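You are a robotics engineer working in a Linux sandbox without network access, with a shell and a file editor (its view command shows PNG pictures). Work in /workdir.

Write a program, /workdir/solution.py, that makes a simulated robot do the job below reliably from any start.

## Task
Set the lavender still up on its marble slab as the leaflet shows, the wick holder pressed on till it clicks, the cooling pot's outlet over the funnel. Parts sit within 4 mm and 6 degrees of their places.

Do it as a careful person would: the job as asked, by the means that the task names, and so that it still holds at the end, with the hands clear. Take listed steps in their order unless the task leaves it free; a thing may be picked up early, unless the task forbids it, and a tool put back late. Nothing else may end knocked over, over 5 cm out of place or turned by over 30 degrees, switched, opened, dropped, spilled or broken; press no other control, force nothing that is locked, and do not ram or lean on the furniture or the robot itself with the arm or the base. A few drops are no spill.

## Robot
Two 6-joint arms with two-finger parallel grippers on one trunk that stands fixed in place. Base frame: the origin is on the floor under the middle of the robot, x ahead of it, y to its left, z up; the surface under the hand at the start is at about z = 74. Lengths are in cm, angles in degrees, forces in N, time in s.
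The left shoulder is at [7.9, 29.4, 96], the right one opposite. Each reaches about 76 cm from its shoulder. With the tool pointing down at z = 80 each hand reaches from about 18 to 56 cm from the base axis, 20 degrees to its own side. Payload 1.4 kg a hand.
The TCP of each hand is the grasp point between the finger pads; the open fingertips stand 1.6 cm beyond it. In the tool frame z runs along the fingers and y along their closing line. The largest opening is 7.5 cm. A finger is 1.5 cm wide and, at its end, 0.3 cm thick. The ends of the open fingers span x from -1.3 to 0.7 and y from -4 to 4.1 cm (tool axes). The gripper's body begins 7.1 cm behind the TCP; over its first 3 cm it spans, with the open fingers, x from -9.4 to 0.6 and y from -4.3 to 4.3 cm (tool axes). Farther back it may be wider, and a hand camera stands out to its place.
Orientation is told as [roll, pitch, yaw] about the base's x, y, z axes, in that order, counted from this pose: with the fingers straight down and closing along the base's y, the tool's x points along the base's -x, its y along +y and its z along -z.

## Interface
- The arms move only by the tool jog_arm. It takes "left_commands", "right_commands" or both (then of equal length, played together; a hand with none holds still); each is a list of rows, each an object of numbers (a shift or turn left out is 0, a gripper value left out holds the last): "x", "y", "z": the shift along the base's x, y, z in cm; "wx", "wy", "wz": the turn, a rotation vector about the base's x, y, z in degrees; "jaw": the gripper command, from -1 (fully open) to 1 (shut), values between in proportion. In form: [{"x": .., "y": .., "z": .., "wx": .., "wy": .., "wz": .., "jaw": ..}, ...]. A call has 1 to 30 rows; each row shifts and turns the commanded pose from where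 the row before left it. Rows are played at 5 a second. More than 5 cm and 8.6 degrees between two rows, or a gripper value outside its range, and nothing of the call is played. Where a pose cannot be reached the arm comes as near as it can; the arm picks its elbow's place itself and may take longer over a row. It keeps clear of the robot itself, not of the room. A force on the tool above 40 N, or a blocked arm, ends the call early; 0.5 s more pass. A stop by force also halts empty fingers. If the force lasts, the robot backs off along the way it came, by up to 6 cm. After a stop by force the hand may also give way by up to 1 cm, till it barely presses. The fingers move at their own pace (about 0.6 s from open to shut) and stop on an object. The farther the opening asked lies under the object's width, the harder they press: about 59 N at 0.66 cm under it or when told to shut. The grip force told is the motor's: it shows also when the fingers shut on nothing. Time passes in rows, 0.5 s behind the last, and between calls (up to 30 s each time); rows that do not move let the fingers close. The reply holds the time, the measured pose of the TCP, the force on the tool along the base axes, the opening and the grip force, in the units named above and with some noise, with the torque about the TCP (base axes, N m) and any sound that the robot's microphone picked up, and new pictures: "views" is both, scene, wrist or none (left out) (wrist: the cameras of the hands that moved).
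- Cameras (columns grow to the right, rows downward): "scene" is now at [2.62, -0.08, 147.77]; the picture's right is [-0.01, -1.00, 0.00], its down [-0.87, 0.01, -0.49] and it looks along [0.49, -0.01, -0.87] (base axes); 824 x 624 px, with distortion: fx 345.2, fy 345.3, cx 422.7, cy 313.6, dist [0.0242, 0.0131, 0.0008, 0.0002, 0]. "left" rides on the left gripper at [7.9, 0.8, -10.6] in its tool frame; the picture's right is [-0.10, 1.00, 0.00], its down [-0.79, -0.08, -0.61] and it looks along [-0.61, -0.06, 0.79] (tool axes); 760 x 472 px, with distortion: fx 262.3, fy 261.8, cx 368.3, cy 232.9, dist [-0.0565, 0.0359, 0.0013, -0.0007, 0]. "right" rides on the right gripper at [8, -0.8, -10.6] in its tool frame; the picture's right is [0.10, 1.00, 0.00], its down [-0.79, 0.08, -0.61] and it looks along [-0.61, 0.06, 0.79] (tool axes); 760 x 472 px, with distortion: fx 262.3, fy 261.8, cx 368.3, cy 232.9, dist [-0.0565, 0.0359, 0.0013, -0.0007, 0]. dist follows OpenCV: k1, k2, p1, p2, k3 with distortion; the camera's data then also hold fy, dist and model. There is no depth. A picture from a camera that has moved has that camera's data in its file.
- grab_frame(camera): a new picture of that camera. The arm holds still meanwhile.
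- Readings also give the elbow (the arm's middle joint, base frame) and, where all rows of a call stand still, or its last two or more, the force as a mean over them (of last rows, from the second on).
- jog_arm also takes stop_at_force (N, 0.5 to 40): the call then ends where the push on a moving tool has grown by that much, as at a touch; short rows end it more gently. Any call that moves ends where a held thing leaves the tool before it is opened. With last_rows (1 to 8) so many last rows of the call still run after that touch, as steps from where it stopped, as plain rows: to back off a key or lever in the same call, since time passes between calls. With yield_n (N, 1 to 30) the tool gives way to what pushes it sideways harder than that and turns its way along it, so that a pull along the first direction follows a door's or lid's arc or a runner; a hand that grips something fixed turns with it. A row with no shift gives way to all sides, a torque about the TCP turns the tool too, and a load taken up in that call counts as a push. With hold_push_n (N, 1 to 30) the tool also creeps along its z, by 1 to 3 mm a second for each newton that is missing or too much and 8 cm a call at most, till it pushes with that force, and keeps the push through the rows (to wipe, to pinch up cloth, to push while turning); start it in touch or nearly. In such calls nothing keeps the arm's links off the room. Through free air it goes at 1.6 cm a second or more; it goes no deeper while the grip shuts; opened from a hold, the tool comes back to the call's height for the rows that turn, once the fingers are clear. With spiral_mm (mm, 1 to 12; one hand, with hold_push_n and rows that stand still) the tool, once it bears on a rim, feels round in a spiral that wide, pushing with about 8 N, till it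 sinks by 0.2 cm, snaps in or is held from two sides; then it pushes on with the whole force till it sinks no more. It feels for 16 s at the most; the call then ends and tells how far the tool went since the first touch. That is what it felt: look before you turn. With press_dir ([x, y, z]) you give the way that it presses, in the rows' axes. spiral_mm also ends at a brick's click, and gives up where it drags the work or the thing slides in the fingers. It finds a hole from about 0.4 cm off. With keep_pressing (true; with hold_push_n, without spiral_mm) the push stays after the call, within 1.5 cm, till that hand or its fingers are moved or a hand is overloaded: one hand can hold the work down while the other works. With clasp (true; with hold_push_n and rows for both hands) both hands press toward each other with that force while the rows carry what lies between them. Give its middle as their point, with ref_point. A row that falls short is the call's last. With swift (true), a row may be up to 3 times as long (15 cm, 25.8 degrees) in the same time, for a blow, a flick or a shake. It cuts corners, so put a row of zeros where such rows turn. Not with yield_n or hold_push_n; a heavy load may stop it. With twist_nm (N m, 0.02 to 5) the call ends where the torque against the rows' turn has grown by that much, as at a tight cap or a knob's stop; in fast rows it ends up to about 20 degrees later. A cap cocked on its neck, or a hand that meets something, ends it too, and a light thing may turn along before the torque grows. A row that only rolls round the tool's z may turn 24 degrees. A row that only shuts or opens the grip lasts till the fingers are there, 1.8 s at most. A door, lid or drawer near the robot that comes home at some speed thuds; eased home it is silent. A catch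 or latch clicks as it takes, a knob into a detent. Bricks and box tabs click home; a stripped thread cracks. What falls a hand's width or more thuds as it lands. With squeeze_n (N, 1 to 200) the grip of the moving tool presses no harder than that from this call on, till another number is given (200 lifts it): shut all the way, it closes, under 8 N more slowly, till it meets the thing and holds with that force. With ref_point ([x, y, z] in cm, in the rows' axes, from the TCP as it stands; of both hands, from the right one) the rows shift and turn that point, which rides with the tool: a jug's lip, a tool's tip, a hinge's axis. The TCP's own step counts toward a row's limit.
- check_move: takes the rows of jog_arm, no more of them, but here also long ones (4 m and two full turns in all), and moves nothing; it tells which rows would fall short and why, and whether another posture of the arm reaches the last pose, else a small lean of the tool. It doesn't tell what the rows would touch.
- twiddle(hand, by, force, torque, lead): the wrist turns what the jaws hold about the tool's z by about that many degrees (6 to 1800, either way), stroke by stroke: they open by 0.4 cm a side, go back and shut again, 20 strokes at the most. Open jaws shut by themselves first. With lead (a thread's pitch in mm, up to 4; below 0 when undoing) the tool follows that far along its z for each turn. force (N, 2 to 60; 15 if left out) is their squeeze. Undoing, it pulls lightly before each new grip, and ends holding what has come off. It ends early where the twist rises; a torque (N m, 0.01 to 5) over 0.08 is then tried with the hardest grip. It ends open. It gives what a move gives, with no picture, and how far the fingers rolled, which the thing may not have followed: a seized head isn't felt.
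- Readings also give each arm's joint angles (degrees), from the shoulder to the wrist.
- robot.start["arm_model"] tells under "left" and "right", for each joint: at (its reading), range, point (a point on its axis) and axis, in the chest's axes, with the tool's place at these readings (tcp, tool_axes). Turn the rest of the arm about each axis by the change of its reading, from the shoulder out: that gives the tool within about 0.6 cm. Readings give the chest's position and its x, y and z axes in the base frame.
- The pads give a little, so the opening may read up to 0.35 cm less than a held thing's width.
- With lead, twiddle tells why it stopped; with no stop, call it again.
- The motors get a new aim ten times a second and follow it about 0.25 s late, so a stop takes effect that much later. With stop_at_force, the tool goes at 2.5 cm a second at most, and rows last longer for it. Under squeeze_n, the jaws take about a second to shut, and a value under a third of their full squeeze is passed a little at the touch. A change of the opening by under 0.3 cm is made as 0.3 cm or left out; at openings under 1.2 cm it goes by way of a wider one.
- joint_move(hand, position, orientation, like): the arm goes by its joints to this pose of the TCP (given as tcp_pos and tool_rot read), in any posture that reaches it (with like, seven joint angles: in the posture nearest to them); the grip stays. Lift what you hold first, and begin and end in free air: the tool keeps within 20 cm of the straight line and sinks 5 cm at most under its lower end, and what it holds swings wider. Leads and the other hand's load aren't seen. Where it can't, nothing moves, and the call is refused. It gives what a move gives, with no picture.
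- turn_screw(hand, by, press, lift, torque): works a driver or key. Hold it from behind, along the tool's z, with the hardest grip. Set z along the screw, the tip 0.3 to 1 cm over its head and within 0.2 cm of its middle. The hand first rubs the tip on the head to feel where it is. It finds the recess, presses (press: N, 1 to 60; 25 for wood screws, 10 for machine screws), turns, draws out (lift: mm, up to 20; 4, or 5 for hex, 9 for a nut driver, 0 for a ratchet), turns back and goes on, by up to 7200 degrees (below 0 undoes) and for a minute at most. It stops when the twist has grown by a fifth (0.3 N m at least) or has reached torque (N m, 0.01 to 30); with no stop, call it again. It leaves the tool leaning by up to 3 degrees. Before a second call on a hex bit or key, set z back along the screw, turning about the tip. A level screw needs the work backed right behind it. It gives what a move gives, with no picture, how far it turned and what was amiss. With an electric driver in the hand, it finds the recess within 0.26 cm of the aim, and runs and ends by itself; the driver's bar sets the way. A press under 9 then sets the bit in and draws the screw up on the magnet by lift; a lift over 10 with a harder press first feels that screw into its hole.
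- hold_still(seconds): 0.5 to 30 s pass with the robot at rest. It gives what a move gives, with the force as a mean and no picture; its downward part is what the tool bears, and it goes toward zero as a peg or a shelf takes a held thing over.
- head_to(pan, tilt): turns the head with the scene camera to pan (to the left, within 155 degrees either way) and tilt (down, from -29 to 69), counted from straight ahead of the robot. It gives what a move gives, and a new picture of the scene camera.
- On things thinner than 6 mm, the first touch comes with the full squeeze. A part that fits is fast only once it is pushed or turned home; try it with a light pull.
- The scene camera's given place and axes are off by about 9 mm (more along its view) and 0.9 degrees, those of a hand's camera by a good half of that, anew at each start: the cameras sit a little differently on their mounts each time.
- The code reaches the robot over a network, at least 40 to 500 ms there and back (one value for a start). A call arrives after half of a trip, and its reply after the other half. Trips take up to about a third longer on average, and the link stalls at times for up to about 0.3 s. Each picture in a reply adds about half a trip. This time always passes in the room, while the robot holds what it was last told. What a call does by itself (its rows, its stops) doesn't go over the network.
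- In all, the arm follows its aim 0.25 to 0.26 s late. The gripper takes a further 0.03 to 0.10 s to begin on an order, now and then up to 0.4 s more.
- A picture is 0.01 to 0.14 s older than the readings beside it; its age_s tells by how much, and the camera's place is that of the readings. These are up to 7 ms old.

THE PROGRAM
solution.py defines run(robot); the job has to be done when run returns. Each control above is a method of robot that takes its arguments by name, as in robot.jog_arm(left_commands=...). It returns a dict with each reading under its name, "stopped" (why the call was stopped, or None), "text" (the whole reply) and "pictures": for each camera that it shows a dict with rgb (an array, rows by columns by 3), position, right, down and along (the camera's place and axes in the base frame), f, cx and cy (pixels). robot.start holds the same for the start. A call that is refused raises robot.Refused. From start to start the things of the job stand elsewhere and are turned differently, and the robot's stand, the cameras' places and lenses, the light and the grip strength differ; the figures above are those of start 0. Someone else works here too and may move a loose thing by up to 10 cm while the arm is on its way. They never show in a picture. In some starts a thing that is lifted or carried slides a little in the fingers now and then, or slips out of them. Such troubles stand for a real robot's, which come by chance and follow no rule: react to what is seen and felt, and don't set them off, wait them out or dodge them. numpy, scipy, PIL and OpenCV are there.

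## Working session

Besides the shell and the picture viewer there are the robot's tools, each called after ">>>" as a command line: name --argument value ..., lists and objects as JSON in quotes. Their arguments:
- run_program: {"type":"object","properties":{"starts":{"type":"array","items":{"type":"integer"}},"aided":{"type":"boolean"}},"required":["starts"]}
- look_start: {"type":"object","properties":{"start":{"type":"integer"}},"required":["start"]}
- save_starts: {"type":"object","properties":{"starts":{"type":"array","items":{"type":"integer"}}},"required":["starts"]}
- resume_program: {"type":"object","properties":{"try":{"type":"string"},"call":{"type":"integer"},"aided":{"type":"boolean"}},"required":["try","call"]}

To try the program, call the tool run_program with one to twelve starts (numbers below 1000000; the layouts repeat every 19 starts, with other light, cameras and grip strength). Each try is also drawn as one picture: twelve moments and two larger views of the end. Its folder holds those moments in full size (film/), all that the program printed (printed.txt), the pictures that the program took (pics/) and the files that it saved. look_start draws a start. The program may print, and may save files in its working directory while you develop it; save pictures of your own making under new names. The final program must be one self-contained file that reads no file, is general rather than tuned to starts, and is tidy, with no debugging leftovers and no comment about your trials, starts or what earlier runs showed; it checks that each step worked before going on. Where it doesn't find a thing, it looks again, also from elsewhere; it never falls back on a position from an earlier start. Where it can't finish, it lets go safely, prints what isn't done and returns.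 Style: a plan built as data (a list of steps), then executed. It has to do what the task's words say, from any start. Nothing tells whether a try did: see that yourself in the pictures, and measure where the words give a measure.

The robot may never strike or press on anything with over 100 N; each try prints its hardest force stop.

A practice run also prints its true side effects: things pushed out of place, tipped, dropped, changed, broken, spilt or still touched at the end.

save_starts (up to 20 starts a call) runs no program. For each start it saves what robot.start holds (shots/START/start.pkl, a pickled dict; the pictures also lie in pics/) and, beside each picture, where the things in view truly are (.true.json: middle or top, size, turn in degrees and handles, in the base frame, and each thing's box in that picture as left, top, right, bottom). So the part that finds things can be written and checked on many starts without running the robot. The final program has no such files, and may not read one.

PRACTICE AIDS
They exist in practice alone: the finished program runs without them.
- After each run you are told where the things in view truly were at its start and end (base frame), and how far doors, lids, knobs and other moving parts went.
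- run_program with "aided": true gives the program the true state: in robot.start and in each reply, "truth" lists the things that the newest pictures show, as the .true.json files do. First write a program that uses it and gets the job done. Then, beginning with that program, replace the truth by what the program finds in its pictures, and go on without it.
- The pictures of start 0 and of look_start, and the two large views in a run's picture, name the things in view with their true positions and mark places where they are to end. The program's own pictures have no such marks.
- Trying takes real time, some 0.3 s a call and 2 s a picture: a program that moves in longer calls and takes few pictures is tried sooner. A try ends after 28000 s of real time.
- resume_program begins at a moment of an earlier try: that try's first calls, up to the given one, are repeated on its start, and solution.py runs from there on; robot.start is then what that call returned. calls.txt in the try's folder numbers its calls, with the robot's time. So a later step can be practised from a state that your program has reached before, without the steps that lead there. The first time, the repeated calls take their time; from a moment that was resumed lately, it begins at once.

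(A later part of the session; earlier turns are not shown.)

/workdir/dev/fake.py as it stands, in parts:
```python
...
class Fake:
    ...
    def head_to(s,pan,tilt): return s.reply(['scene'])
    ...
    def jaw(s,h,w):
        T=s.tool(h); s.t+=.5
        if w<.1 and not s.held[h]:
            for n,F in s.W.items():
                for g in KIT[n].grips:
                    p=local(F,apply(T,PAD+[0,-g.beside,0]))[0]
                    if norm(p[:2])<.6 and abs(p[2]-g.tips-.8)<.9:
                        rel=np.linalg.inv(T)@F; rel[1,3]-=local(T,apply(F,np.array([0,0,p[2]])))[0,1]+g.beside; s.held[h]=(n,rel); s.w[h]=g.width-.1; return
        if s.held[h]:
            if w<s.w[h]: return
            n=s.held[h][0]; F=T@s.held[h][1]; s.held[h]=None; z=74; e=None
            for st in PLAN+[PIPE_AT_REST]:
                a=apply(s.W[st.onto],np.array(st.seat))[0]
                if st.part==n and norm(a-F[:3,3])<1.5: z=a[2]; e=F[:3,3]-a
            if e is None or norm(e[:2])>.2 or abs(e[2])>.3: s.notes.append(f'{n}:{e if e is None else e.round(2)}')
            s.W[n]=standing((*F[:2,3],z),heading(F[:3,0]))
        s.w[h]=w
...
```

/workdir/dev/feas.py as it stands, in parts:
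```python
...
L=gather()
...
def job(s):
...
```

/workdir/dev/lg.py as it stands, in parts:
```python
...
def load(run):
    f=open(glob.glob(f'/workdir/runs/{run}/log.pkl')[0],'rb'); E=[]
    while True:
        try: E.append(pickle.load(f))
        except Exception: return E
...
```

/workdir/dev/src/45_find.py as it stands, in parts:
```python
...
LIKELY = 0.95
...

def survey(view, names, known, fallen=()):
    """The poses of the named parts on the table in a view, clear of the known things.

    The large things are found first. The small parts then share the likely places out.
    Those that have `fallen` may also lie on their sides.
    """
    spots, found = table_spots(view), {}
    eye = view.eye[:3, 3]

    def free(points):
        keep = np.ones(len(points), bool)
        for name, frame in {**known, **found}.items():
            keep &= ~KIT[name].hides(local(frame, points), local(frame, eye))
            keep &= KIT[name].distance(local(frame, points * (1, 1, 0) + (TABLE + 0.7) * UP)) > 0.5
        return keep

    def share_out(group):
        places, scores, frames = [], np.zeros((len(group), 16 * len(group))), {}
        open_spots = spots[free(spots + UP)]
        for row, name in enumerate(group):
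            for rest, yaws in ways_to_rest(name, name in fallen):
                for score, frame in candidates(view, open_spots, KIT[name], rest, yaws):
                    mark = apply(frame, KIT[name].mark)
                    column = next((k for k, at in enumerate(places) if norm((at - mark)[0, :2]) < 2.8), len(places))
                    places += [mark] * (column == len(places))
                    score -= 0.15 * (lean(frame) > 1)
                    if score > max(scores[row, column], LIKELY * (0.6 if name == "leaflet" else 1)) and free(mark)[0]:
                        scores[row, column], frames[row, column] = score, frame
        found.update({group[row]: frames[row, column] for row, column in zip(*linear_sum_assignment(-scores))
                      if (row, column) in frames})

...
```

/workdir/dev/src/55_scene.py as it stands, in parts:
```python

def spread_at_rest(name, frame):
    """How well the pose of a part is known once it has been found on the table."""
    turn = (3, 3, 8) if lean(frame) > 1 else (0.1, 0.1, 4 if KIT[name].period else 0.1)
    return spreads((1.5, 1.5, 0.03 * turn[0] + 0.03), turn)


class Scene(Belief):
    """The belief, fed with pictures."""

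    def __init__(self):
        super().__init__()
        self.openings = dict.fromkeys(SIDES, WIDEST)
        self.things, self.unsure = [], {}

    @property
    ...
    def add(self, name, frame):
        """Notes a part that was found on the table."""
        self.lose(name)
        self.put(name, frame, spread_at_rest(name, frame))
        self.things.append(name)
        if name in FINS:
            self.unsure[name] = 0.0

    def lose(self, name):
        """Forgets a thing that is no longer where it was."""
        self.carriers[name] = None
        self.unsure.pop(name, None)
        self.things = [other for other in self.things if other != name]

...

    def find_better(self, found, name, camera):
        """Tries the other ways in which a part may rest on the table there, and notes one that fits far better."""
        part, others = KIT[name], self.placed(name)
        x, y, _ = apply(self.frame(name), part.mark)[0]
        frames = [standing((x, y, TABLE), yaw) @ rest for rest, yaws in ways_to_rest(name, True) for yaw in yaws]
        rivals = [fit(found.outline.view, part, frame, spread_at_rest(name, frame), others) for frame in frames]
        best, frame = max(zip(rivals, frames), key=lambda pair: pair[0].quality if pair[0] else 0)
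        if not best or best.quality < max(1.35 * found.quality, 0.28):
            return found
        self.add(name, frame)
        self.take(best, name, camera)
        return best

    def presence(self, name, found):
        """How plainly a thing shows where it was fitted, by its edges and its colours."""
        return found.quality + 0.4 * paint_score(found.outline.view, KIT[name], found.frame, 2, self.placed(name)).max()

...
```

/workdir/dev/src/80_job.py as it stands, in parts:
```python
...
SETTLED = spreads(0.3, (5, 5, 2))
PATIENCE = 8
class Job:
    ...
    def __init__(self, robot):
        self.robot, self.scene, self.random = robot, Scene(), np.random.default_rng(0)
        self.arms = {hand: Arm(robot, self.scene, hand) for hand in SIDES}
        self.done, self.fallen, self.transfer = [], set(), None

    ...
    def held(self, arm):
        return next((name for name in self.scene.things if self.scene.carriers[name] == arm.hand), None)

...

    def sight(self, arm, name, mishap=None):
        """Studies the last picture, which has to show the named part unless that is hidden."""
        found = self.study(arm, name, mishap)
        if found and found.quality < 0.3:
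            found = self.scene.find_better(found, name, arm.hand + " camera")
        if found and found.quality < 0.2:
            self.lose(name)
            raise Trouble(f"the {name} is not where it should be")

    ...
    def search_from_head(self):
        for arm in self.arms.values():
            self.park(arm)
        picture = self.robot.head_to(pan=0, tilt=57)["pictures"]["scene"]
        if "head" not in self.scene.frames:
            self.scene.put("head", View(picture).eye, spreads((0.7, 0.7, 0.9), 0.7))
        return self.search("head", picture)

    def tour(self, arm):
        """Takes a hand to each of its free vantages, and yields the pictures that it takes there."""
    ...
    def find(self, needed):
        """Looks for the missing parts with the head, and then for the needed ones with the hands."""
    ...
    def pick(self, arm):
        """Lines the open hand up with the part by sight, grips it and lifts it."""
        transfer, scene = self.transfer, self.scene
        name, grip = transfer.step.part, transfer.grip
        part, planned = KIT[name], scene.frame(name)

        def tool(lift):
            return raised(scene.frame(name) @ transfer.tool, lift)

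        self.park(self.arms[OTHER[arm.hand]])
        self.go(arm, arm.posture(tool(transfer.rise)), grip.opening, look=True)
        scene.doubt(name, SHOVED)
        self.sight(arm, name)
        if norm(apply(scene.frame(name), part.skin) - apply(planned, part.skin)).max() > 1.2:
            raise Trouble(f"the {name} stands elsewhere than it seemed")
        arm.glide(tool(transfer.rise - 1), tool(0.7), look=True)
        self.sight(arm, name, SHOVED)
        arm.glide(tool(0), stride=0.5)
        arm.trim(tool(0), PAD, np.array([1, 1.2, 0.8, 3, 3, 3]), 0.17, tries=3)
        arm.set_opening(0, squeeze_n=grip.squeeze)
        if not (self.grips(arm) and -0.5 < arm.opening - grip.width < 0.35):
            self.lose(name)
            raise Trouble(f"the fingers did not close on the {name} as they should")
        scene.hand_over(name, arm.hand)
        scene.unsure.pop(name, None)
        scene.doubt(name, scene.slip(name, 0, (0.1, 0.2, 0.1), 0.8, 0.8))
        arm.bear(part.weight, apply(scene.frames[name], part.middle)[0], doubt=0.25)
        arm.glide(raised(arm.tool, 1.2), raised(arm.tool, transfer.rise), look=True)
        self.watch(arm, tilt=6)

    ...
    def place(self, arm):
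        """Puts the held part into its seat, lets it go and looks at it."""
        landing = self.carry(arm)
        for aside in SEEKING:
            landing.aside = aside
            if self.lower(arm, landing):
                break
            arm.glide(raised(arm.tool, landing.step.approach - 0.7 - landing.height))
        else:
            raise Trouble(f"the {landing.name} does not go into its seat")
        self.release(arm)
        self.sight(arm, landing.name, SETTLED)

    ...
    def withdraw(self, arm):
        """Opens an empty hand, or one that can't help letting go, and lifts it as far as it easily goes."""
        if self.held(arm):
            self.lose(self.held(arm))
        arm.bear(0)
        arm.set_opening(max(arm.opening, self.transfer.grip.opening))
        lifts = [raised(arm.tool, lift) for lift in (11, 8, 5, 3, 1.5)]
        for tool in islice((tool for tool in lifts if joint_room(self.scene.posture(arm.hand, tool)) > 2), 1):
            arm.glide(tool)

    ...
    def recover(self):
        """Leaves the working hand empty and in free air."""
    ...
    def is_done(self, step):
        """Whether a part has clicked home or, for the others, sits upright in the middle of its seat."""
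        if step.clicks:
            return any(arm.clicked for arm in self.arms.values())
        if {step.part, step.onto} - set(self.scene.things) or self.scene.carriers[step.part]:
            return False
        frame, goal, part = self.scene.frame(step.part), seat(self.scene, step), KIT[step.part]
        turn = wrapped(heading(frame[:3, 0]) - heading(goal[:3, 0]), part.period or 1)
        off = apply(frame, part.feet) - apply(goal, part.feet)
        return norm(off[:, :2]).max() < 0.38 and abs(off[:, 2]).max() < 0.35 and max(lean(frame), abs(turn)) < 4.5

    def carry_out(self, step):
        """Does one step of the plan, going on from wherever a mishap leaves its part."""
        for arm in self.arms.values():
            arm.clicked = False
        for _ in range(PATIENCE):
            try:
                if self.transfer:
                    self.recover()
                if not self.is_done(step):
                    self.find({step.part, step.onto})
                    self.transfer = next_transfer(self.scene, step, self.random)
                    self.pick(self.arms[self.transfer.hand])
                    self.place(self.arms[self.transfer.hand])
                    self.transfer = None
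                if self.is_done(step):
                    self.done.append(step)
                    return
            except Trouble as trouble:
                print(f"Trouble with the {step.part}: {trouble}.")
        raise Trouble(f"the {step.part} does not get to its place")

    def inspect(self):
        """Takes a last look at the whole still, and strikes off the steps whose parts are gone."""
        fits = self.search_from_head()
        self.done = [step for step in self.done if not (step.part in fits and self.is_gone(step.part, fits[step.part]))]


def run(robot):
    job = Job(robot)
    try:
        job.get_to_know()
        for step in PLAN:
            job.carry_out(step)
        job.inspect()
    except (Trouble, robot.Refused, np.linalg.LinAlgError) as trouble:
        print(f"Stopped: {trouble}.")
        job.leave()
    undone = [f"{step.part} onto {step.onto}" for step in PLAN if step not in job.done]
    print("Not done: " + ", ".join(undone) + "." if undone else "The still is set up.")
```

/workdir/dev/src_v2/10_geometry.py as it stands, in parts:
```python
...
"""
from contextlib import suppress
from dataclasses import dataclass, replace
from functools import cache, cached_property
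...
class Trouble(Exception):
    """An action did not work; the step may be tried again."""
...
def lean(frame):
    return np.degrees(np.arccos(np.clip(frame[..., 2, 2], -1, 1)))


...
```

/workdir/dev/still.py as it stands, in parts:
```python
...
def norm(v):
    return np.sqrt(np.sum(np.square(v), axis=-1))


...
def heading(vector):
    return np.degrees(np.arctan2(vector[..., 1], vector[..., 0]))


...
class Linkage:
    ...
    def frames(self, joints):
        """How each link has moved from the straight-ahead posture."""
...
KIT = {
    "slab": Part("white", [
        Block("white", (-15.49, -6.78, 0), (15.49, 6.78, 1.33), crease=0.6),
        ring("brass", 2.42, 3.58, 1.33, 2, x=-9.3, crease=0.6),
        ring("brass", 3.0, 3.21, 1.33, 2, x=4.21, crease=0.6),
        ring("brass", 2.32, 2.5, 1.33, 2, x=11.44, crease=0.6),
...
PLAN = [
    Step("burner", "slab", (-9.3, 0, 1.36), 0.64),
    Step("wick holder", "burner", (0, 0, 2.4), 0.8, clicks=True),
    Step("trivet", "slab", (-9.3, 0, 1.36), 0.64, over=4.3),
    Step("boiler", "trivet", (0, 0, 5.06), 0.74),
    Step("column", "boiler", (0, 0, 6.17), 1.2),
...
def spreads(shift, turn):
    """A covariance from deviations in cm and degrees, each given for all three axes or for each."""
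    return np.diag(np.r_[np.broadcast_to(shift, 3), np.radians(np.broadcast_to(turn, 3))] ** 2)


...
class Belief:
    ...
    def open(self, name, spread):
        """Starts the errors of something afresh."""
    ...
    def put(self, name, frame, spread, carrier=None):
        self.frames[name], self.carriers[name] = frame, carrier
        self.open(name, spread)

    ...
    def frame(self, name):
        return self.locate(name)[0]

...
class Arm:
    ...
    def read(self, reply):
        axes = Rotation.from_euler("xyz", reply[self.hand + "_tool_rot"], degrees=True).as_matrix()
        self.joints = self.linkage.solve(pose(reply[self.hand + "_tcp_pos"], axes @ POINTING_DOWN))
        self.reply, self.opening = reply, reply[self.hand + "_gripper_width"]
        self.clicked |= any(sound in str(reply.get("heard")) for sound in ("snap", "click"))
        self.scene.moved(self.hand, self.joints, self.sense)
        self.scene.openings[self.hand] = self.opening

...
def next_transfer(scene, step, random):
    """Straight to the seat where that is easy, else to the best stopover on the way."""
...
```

```bash
cd /workdir/dev && python - <<'EOF'
def rep(a,b):
    global s
    assert s.count(a)==1,(s.count(a),a); s=s.replace(a,b)
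p='src/55_scene.py'; s=open(p).read()
a=s.index('    def find_better'); b=s.index('    def presence(self')
s=s[:a]+s[b:]
a=s.index('def spread_at_rest'); b=s.index('class Scene(Belief)')
s=s[:a]+s[b:]
rep('''        self.lose(name)
        self.put(name, frame, spread_at_rest(name, frame))
''','''        turn = (3, 3, 8) if lean(frame) > 1 else (0.1, 0.1, 4 if KIT[name].period else 0.1)
        self.put(name, frame, spreads((1.5, 1.5, 0.03 * turn[0] + 0.03), turn))
''')
open(p,'w').write(s)

p='src/45_find.py'; s=open(p).read()
rep('''                    score -= 0.15 * (lean(frame) > 1)
                    if score > max(scores[row, column], LIKELY * (0.6 if name == "leaflet" else 1)) and free(mark)[0]:
                        scores[row, column], frames[row, column] = score, frame
''','''                    merit = score + (fallen[name] if lean(frame) > 1 else 0)
                    if score > LIKELY * (0.6 if name == "leaflet" else 1) and merit > scores[row, column] and free(mark)[0]:
                        scores[row, column], frames[row, column] = merit, frame
''')
rep('''def survey(view, names, known, fallen=()):''','''def survey(view, names, known, fallen):''')
rep('''    Those that have `fallen` may also lie on their sides.
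''','''    Those that have `fallen` may also lie on their sides; it holds a bonus for these poses.
''')
open(p,'w').write(s)

p='src/80_job.py'; s=open(p).read()
rep('''        if found and found.quality < 0.3:
            found = self.scene.find_better(found, name, arm.hand + " camera")
''','')
rep('''self.done, self.fallen, self.transfer = [], set(), None''','''self.done, self.doubtful, self.fallen, self.transfer = [], set(), {}, None''')
rep('''    def lose(self, name):
        """Forgets where a part is; it will be looked for, standing or lying."""
        self.fallen.add(name)
''','''    def lose(self, name, touched=False):
        """Forgets where a part is. One that was touched may have fallen, and then been taken for standing or lying."""
        if name in self.fallen:
            self.fallen[name] = -0.5 if lean(self.scene.frame(name)) > 20 else 0.25
        elif touched:
            self.fallen[name] = -0.15
''')
rep('''        if found and found.quality < 0.2:
            self.lose(name)
''','''        if found and found.quality < 0.2:
            self.lose(name, touched)
''')
rep('''def sight(self, arm, name, mishap=None):''','''def sight(self, arm, name, mishap=None, touched=False):''')
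rep('''self.sight(arm, landing.name, SETTLED)''','''self.sight(arm, landing.name, SETTLED, touched=True)''')
rep('''            self.lose(name)
            raise Trouble(f"the fingers did not close''','''            self.lose(name, touched=True)
            raise Trouble(f"the fingers did not close''')
rep('''        scene.unsure.pop(name, None)
''','''        scene.unsure.pop(name, None)
        self.fallen.pop(name, None)
        self.doubtful.discard(name)
''')
rep('''            self.lose(self.held(arm))
''','''            self.lose(self.held(arm), touched=True)
''')
rep('''        for arm in self.arms.values():
            pictures = self.tour(arm)
''','''        self.fallen = dict.fromkeys(needed.intersection(self.scene.missing), -0.15) | self.fallen
        for arm in self.arms.values():
            pictures = self.tour(arm)
''')
rep('''        else:
            raise Trouble(f"the {landing.name} does not go into its seat")
''','''        else:
            if self.done and self.done[-1].part == landing.step.onto:
                self.doubtful.add(self.done.pop().part)
            raise Trouble(f"the {landing.name} does not go into its seat")
''')
rep('''        """Puts the held part into its seat, lets it go and looks at it."""
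''','''        """Puts the held part into its seat, lets it go and looks at it.

        Where it doesn't go in, the seat's own part may sit askew, so that step is done over.
        """
''')
rep('''        if {step.part, step.onto} - set(self.scene.things) or self.scene.carriers[step.part]:
''','''        if {step.part, step.onto} - set(self.scene.things) or self.scene.carriers[step.part] or step.part in self.doubtful:
''')
a=s.index('    def carry_out'); b=s.index('    def inspect')
s=s[:a]+'''    def attempt(self, step):
        """Takes the part of a step to its seat or a stopover, from wherever it is by now."""
        if self.transfer:
            self.recover()
        if not self.is_done(step):
            self.find({step.part, step.onto})
            self.transfer = next_transfer(self.scene, step, self.random)
            self.pick(self.arms[self.transfer.hand])
            self.place(self.arms[self.transfer.hand])
            self.transfer = None
        if self.is_done(step):
            self.done.append(step)
            for arm in self.arms.values():
                arm.clicked = False

    def carry_out(self, plan):
        """Does the steps in their order, and goes on to the next only when one is seen to be done."""
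        attempts = Counter()
        while len(self.done) < len(plan):
            step = plan[len(self.done)]
            attempts[step] += 1
            if attempts[step] > PATIENCE:
                raise Trouble(f"the {step.part} does not get to its place")
            try:
                self.attempt(step)
            except Trouble as trouble:
                print(f"Trouble with the {step.part}: {trouble}.")

'''+s[b:]
rep('''        for step in PLAN:
            job.carry_out(step)
''','''        job.carry_out(PLAN)
''')
open(p,'w').write(s)
p='src/10_geometry.py'; s=open(p).read()
rep('''from contextlib import suppress
''','''from collections import Counter
from contextlib import suppress
''')
open(p,'w').write(s)
p='fake.py'; s=open(p).read()
rep("abs(p[2]-g.tips-.8)<.9","abs(p[2]-g.tips-1.1)<.9")
open(p,'w').write(s)
EOF
./build.sh; export OMP_NUM_THREADS=1 OPENBLAS_NUM_THREADS=1; timeout 570 python fake.py 0 1 2 3 4 5 6 7 8 9 10 11
```

```text
0 bul15 wil15 trl15 bol25 col25 sil35 dol35 flr15 fur15 per35 por25 cor35 pir47 thr42 [The still is set up.] | sim 462 calls 231 pics 110 cpu 57 low (np.float64(-0.32), 39, 'pipe') ['flask:[ 0.07 -0.24 -0.05]', 'funnel:[-0.21 -0.14 -0.24]', 'pot:[-0.19 -0.11 -0.24]', 'pipe:[-0.11 -0.35 -0.23]']
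1 bul35 wil25 trl25 bol35 col42 sil42 dol47 flr15 fur25 per25 por25 cor35 pi*r50 pir56(4) th*r25 thl47 [The still is set up.] | sim 514 calls 253 pics 124 cpu 74 low (np.float64(-0.17), 0, 'burner') ['burner:[-0.19  0.15 -0.22]', 'flask:[-0.34 -0.03 -0.19]', 'pipe:[-0.24 -0.09 -0.27]', 'thermometer:None']
2 bul25 wil15 trl15 bol25 col25 sil35 dol42 flr25 [Trouble with the funnel: no arm can take the funnel to its place.] [Trouble with the funnel: no arm can take the funnel to its place.] [Trouble with the funnel: no arm can take the funnel to its place.] [Trouble with the funnel: no arm can take the funnel to its place.] [Trouble with the funnel: no arm can take the funnel to its place.] [Trouble with the funnel: no arm can take the funnel to its place.] [Trouble with the funnel: no arm can take the funnel to its place.] [Trouble with the funnel: no arm can take the funnel to its place.] [Stopped: the funnel does not get to its place.] [Not done: funnel onto flask, pedestal onto slab, pot onto pedestal, coil onto pot, pipe onto dome, thermometer onto pipe.] | sim 281 calls 144 pics 67 cpu 46 low (np.float64(0.0), 0, 'wick holder') ['burner:[-0.34  0.26 -0.27]', 'wick holder:[-0.22  0.12 -0.  ]', 'trivet:[-0.25  0.12 -0.24]', 'boiler:[-0.25  0.05 -0.2 ]']
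3 bul35 wil15 trl15 bol25 col25 sil25 dol35 flr47 fur47 per35 por42 cor47 pir52 thr42 [The still is set up.] | sim 460 calls 231 pics 110 cpu 51 low (np.float64(0.06), 39, 'wick holder') ['trivet:[-0.19  0.18 -0.19]', 'flask:[-0.17 -0.38 -0.52]', 'thermometer:[ 0.09  0.18 -0.11]']
4 bul15 wil15 trl15 bol25 col35 sil25 dol35 flr15 fur15 per25 por0 cor35 pir47 thr42 [The still is set up.] | sim 450 calls 222 pics 110 cpu 48 low (np.float64(0.15), 2, 'wick holder') ['funnel:[ 0.13  0.16 -0.03]', 'coil:[ 0.06 -0.27 -0.13]', 'pipe:[-0.04 -0.23  0.01]']
5 bur15 wir35 trr15 bor42 co*l35 cor47 sir25 do*l42 dor42 flr42 fur25 per25 po*r25 por25 cor75(4) pi*r35 pir42 thr35 [The still is set up.] | sim 594 calls 282 pics 138 cpu 78 low (np.float64(0.21), 0, 'burner') ['column:None', 'dome:None', 'flask:[ 0.31 -0.05 -0.05]', 'pot:None']
6 bul42 wil42 trl42 bol47 col52 sil52 dol56 flr15 fur50(5) per25 por25 cor35 pi*r52(4) pir52 thr47 [The still is set up.] | sim 489 calls 236 pics 117 cpu 62 low (np.float64(-0.3), 0, 'burner') ['burner:[-0.1   0.11 -0.53]', 'boiler:[-0.04  0.2  -0.22]', 'coil:[-0.23 -0.14 -0.29]', 'pipe:[-0.08  0.12 -0.31]', 'thermometer:[-0.02  0.31  0.07]']
7 bul15 wil15 trl15 bol25 col35 sil35 dol35 flr15 fur25 per15 por15 cor35 pir47 thr42 [The still is set up.] | sim 451 calls 221 pics 110 cpu 43 low (np.float64(-0.23), 39, 'pipe') ['dome:[-0.19  0.15 -0.18]', 'pot:[-0.21 -0.14 -0.31]', 'pipe:[ 0.18 -0.18 -0.16]']
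8 bul35 wil25 trl15 bol15 col35 sil25 dol35 flr15 fur35 pel35 por25 cor25 pil56 [Trouble with the thermometer: no arm can take the thermometer to its place.] [Trouble with the thermometer: no arm can take the thermometer to its place.] [Trouble with the thermometer: no arm can take the thermometer to its place.] [Trouble with the thermometer: no arm can take the thermometer to its place.] [Trouble with the thermometer: no arm can take the thermometer to its place.] [Trouble with the thermometer: no arm can take the thermometer to its place.] [Trouble with the thermometer: no arm can take the thermometer to its place.] [Trouble with the thermometer: no arm can take the thermometer to its place.] [Stopped: the thermometer does not get to its place.] [Not done: thermometer onto pipe.] | sim 443 calls 222 pics 102 cpu 49 low (np.float64(0.14), 1, 'wick holder') ['burner:[-0.12  0.24 -0.06]', 'trivet:[-0.35  0.25 -0.26]', 'boiler:[-0.16  0.17 -0.22]', 'sieve:[-0.21  0.01 -0.18]']
9 bur35 wir35 trl42 bol47 col47 sir47 dol54 flr15 fur0 per25 por25 cor42 pir56(4) thr47 [The still is set up.] | sim 467 calls 230 pics 110 cpu 57 low (np.float64(0.05), 39, 'burner') ['wick holder:[0.17 0.17 0.06]', 'boiler:[-0.2  -0.16 -0.23]', 'funnel:[ 0.03 -0.24 -0.08]', 'pedestal:[-0.23 -0.17 -0.13]', 'pot:[-0.28 -0.19 -0.4 ]', 'pipe:[-0.37 -0.33 -0.49]']
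10 bul25 wil42 trl25 bol35 col42 sir42 dol42 flr15 fur15 per15 po*r50(5) por50 cor35 pir47 [Trouble with the thermometer: no arm can take the thermometer to its place.] [Trouble with the thermometer: no arm can take the thermometer to its place.] [Trouble with the thermometer: no arm can take the thermometer to its place.] [Trouble with the thermometer: no arm can take the thermometer to its place.] [Trouble with the thermometer: no arm can take the thermometer to its place.] [Trouble with the thermometer: no arm can take the thermometer to its place.] [Trouble with the thermometer: no arm can take the thermometer to its place.] [Trouble with the thermometer: no arm can take the thermometer to its place.] [Stopped: the thermometer does not get to its place.] [Not done: thermometer onto pipe.] | sim 455 calls 228 pics 109 cpu 60 low (np.float64(-0.49), 39, 'pipe') ['trivet:[-0.15  0.12 -0.42]', 'boiler:[-0.17  0.05 -0.3 ]', 'funnel:[-0.35 -0.07 -0.08]', 'pot:None', 'coil:[ 0.07 -0.2  -0.18]', 'pipe:[ 0.03 -0.23 -0.04]']
11 bul35 wil35 trl35 bol42 col42 sil47 dol50 flr15 fur15 per25 por25 cor50 pir54(4) thr47 [The still is set up.] | sim 452 calls 223 pics 110 cpu 49 low (np.float64(0.21), 39, 'wick holder') ['pot:[-0.17 -0.14 -0.19]', 'coil:[-0.13 -0.26 -0.38]', 'pipe:[-0.36 -0.31 -0.34]']
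```

```bash
cd /workdir/dev && cat feas.py lay.py && export OMP_NUM_THREADS=1 OPENBLAS_NUM_THREADS=1 && cat > t17.py <<'EOF'
from feas import *
for k in range(19):
    W=frames(L[k]); o=[]
    for n,F in W.items():
        if n in('leaflet','pipe rest'): continue
        d=min(norm(F[:2,3]-np.array([6,30*s])) for s in (1,-1))
        if d>58: o.append(f'{n} {F[:2,3].round(1)} d{d:.1f}')
    print(k,'slab',W['slab'][:2,3].round(0),'leaf',W['leaflet'][:2,3].round(0),round(heading(W['leaflet'][:3,0])),' | '.join(o))
EOF
python t17.py
```

```text
from kitfit import *
from lay import gather
from multiprocessing import Pool
import time
L=gather()
PARK={h:LINKAGES[h].solve(pose([25,48*s,100],aim(40.*s,0.))) for h,s in SIDES.items()}
def frames(T):
    W={n:truth_frame(n,t) for n,t in T.items() if n!='leaflet'}; W['pipe rest']=raised(W['pipe'],-.6)
    if 'leaflet' in T: t=T['leaflet']; W['leaflet']=standing((*t['centre'][:2],74),t['yaw'])@pose((0,-9.65,0))
    else: W['leaflet']=standing((max(66,apply(W['slab'],KIT['slab'].skin)[:,0].max()+8),0,74),-90)
    return W
def job(s):
    W=frames(L[s]); out=f'{s:2}'; t0=time.time()
    for st in PLAN:
        part=KIT[st.part]; G=W[st.onto]@pose(st.seat); G[:3,:3]=W['slab'][:3,:3]; best=(np.inf,); can=''
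        for h in SIDES:
            o='left' if h=='right' else 'right'; c,r=LINKAGES[o].spheres(PARK[o],7.5); other=(c[-13:],r[-13:])
            for g in part.grips:
                P=PITCHES[PITCHES<=g.steepest]; tools=g.tools(AZIMUTHS[None],P[:,None]+0*AZIMUTHS)
                c1=awkwardness(Room(LINKAGES[h],[(KIT[n],F) for n,F in W.items()],other,g.opening),W[st.part]@tools,(0,1.5,4),0)
                c2=awkwardness(Room(LINKAGES[h],[(KIT[n],G if n==st.part else F) for n,F in W.items()],other,g.opening),G@tools,(0,1.5,st.depth+2.5),0)
                c=np.min([c1+np.roll(c2,k,1) for k in range(0,36,max(1,part.period//10))],0)+(P[:,None]/50)**2
                i,j=np.unravel_index(c.argmin(),c.shape)
                if c[i,j]<best[0]: best=(c[i,j],h,P[i])
                if np.isfinite(c1).any(): can+=h[0]
                if np.isfinite(c2).any(): can+=h[0].upper()
        out+=f' {st.part[:3]}:'+(f'{best[1][0]}{best[2]:.0f}/{best[0]:.1f}' if np.isfinite(best[0]) else 'X'+''.join(sorted(set(can))))
        W[st.part]=G
    return out+f' {time.time()-t0:.0f}s'
if __name__=='__main__':
  with Pool(2) as p:
    for r in p.imap(job,range(19)): print(r,flush=True)
import pickle,json,glob,numpy as np
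NAMES={'marble slab':'slab','spirit burner':'burner','iron trivet':'trivet','copper boiler':'boiler','copper column':'column','lavender sieve':'sieve','onion dome':'dome','scent flask':'flask','little funnel':'funnel','walnut pedestal':'pedestal','cooling pot':'pot','cooling coil':'coil','swan neck pipe':'pipe','still thermometer':'thermometer','wick holder':'wick holder','pipe holder':'pipe rest','leaflet':'leaflet'}
def gather():
    L={}
    for s in range(19):
        T={}
        for f in glob.glob(f'/workdir/shots/{s}/pics/*.true.json'):
            j=json.load(open(f))
            for t in (j if isinstance(j,list) else j['things']): T[NAMES[t['name']]]=t
        for f in glob.glob(f'/workdir/runs/008_start{s+19}/log.pkl'):
            for t in pickle.load(open(f,'rb'))[0].values(): T[NAMES[t['name']]]=t
        L[s]=T
    return L
if __name__=='__main__':
    L=gather()
    for s,T in L.items(): print(s,[n for n in NAMES.values() if n not in T], T.get('leaflet',{}).get('centre'),T.get('leaflet',{}).get('yaw'),T.get('leaflet',{}).get('size'))
    print(L[0]['pot'])
0 slab [42. -2.] leaf [66.  0.] -90 
1 slab [44. -0.] leaf [69.  0.] -90 dome [66.6 27.6] d60.6
2 slab [48.  9.] leaf [66.  0.] -90 dome [60.9 53.7] d59.8 | funnel [ 73.3 -14.8] d69.0 | pipe [ 63.6 -13.4] d59.9
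3 slab [47.  3.] leaf [71.  0.] -90 pipe [ 68.3 -34.2] d62.5
4 slab [39.  0.] leaf [61. -1.] -99 column [62.7 42.3] d58.0 | thermometer [ 67.5 -34.3] d61.7
5 slab [ 49. -14.] leaf [69.  0.] -90 dome [67.3 25.5] d61.5 | flask [ 56.8 -64.6] d61.5 | coil [ 76.6 -46. ] d72.4
6 slab [46. -3.] leaf [71.  0.] -90 column [70.8 42.5] d66.0 | funnel [ 72.3 -39.3] d66.9
7 slab [39. -2.] leaf [66.  0.] -90 thermometer [59.3 -5.4] d58.7
8 slab [39.  3.] leaf [66.  0.] -90 burner [63.  45.4] d59.0 | thermometer [ 71.9 -20.1] d66.6
9 slab [46. -8.] leaf [71.  0.] -90 dome [65.9 32.5] d60.0 | coil [ 66.  -34.4] d60.2
10 slab [ 46. -14.] leaf [66.  0.] -90 column [67.9 27.1] d62.0 | thermometer [ 76.6 -38.8] d71.1 | wick holder [61.1  0. ] d62.7
11 slab [43. -6.] leaf [68.  0.] -90 dome [64.8 37.9] d59.3 | coil [ 67.8 -43. ] d63.2
12 slab [36.  0.] leaf [66.  0.] -90 
13 slab [ 44. -12.] leaf [68.  0.] -90 sieve [64.2 37.2] d58.6 | flask [ 60.5 -52.4] d58.9 | funnel [ 66.  -23.7] d60.3 | pipe [ 76.3 -33.3] d70.4
14 slab [ 51. -14.] leaf [66.  0.] -90 boiler [68.  -9.2] d65.4 | column [71.8 19.2] d66.7 | flask [ 68.9 -29.4] d62.9 | funnel [ 68.2 -23. ] d62.6 | pipe [ 66.8 -37.6] d61.3
15 slab [33. -6.] leaf [66.  0.] -90 thermometer [ 63.8 -21.1] d58.5
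16 slab [ 42. -15.] leaf [66.  0.] -90 sieve [66.6 19.5] d61.5 | thermometer [ 73.4 -38.7] d68.0
17 slab [ 45. -10.] leaf [66.  0.] -90 dome [62.4 14.9] d58.4 | flask [ 68.3 -21.3] d62.9 | funnel [59.8 -7.6] d58.3 | wick holder [73.3 27.7] d67.3
18 slab [49. -8.] leaf [72.  0.] -90 burner [69.6 23.7] d63.9
```

```bash
cd /workdir/dev && export OMP_NUM_THREADS=1 OPENBLAS_NUM_THREADS=1; timeout 570 python fake.py 12 13 14 15 16 17 18 | sed -E 's/(\[Trouble[^]]*\]) (\1 )+/\1 xN /g' | cut -c1-600
```

```text
12 bul15 wil15 trl15 bol15 col25 sil25 dol35 flr25 fur25 per0 por25 cor25 pir47 thr42 [The still is set up.] | sim 442 calls 218 pics 110 cpu 44 low (np.float64(-0.29), 39, 'pipe') ['column:[-0.14  0.19 -0.28]', 'pipe:[-0.11 -0.2  -0.19]']
13 bul35 wil35 trl35 bol42 col42 sil50 dol52 flr35 fur42 per15 por25 cor25 pir70(5) thr42 [The still is set up.] | sim 459 calls 229 pics 110 cpu 41 low (np.float64(0.09), 42, 'pipe') ['sieve:[0.09 0.19 0.02]', 'flask:[-0.18 -0.11 -0.08]']
14 bur25 wil35 trl35 bor54 [Trouble with the boiler: no free way for the arm.] xN bor35 [Trouble with the column: no arm can take the column to its place.] xN [Stopped: the column does not get to its place.] [Not done: column onto boiler, sieve onto column, dome onto column, flask onto slab, funnel onto flask, pedestal onto slab, pot onto pedestal, coil onto pot, pipe onto dome, thermometer onto pipe.] | sim 192 calls 94 pics 46 cpu 43 low (np.float64(0.08), 41, 'boiler') ['burner:[-0.02 -0.27 -0.14]', 'trivet:[-0.27  0.25 -0.28]', 'boiler:None']
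15 bul0 wil25 trl15 bol15 col25 sil25 dol25 flr25 fur25 per0 por15 cor25 pir35 thr42 [The still is set up.] | sim 448 calls 216 pics 110 cpu 39 low (np.float64(0.09), 0, 'wick holder') ['trivet:[-0.12  0.16 -0.11]']
16 bul25 wir25 trr15 bol35 cor35 sil47 dol42 flr15 fur25 per15 por15 cor35 pir47 thr50(4) [The still is set up.] | sim 483 calls 245 pics 110 cpu 39 low (np.float64(-0.06), 39, 'pipe') ['pipe:[-0.05  0.22 -0.25]', 'thermometer:[-0.21 -0.18 -0.26]']
17 bul25 wil52(5) trl25 bol25 col35 sil35 dol42 flr54(6) [Trouble with the flask: no free way for the arm.] xN flr35 fur35 per15 por25 cor35 pir47 thr42 [The still is set up.] | sim 493 calls 248 pics 117 cpu 63 low (np.float64(-0.33), 0, 'wick holder') ['burner:[-0.03  0.29 -0.17]', 'trivet:[-0.31  0.32 -0.41]', 'boiler:[ 0.05  0.32 -0.1 ]', 'flask:None', 'funnel:[-0.07  0.01 -0.31]', 'pedestal:[-0.2  -0.08 -0.18]', 'pipe:[-0.13 -0.64 -0.2 ]']
18 bul47 [Trouble with the burner: the burner hangs so that it can't be put in its place.] bur15 wil25 trl25 bol35 col35 sil35 dol35 flr25 fur35 per25 por25 cor35 pir42 thr42 [The still is set up.] | sim 490 calls 243 pics 117 cpu 41 low (np.float64(0.02), 0, 'wick holder') ['burner:None', 'burner:[-0.2  -0.1  -0.28]', 'wick holder:[-0.24  0.04  0.02]', 'dome:[-0.18 -0.15 -0.04]']
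```

```bash
cd /workdir/dev && cat t9.py top.py; python -c "
import pickle,numpy as np
R=pickle.load(open('leaf.pkl','rb'))
for r in (R.items() if isinstance(R,dict) else enumerate(R)): print(r[0], None if r[1] is None else (np.round(r[1][:2,3],1), round(np.degrees(np.arctan2(r[1][1,0],r[1][0,0])))))
"
cat > /workdir/solution.py <<'EOF'
import pickle
def run(robot):
    out=[]
    for pan,tilt in ((0,38),):
        r=robot.head_to(pan=pan,tilt=tilt)
        out.append(r.get('truth'))
    pickle.dump(out,open('far.pkl','wb'))
EOF
```

```text
from feas import *
def probe(s,name,hand):
    W=frames(L[s]); W.pop('leaflet'); order=[p.part for p in PLAN]; sc=Scene(); part=KIT[name]
    for st in PLAN[:order.index(name)]: W.pop(st.part)
    for g in part.grips:
        room=Room(sc,hand,[(KIT[n],F) for n,F in W.items()],g.opening); print(s,name,W[name][:3,3])
        for i,p in enumerate(PITCHES[:len(g.tools)]):
            best=None
            for j,a in enumerate(AZIMUTHS):
                q=LINKAGES[hand].solve(raised(W[name]@g.tools[i,j],np.array([0,1.5,4.5]))); r=joint_room(q).min()
                if r>0:
                    gap=room.gaps(q)[1].min(0); nf=2*len(LINKAGES[hand].finger); k=(min(r/2.5,gap[:nf].min()/.08,gap[nf:].min()/.4),r,gap[:nf].min(),gap[nf:].min(),gap[nf:].argmin(),wrapped(a+heading(W[name][:3,0])),q[0].round())
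                    best=k if best is None or k[0]>best[0] else best
            if best: print(' ',p,np.array(best[:6]),best[6])
probe(10,'thermometer','right'); probe(17,'wick holder','left'); probe(2,'funnel','right')
from feas import *
def top(s,k=4.6):
    W=frames(L[s]); im=np.full((int(78*k),int(124*k),3),255,np.uint8)
    P=lambda p:np.c_[(62-p[:,1])*k,(92-p[:,0])*k].astype(np.int32)
    for n,F in W.items():
        h=cv2.convexHull(P(apply(F,KIT[n].skin))); cv2.polylines(im,[h],True,(0,0,0),1); cv2.putText(im,n[:4],tuple(int(x) for x in P(apply(F,KIT[n].middle))[0]-(12,-3)),0,.38,(220,0,0),1)
    for st in PLAN:
        if st.part in('burner','flask'): cv2.circle(im,tuple(int(x) for x in P(apply(W['slab'],np.array(st.seat)))[0]),int(k*(4 if st.part=='burner' else 2)),(0,0,255),1)
    for h in SIDES: cv2.circle(im,tuple(int(x) for x in P(LINKAGES[h].base[None])[0]),int(k*55),(0,170,0),1)
    cv2.putText(im,str(s),(5,20),0,.7,(0,0,0),2); return im
save('../pics/a.png',[top(int(a)) for a in sys.argv[1:]],3)
0 (array([67.4, -4.2]), -86)
1 (array([68.7, -1.2]), -100)
2 (array([74.2, 19.5]), -104)
3 (array([73.1,  0.9]), -86)
4 (array([13.2, 60.8]), -102)
5 (array([50.3, 33.1]), -62)
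6 (array([74.6,  0.3]), -98)
7 (array([65., -1.]), -94)
8 (array([67.4, 10.5]), -102)
9 (array([  9.3, -63.4]), -82)
10 (array([73.6, -6.6]), -90)
11 (array([71.4, -6.2]), -78)
12 (array([ 14. , -55.8]), -64)
13 (array([73.9, -1.2]), -82)
14 (array([ 78.2, -22.1]), -98)
15 (array([61.3,  8.4]), -104)
16 (array([68. , -8.9]), -98)
17 (array([73.9,  2. ]), -90)
18 (array([73.2, -8.7]), -84)
```

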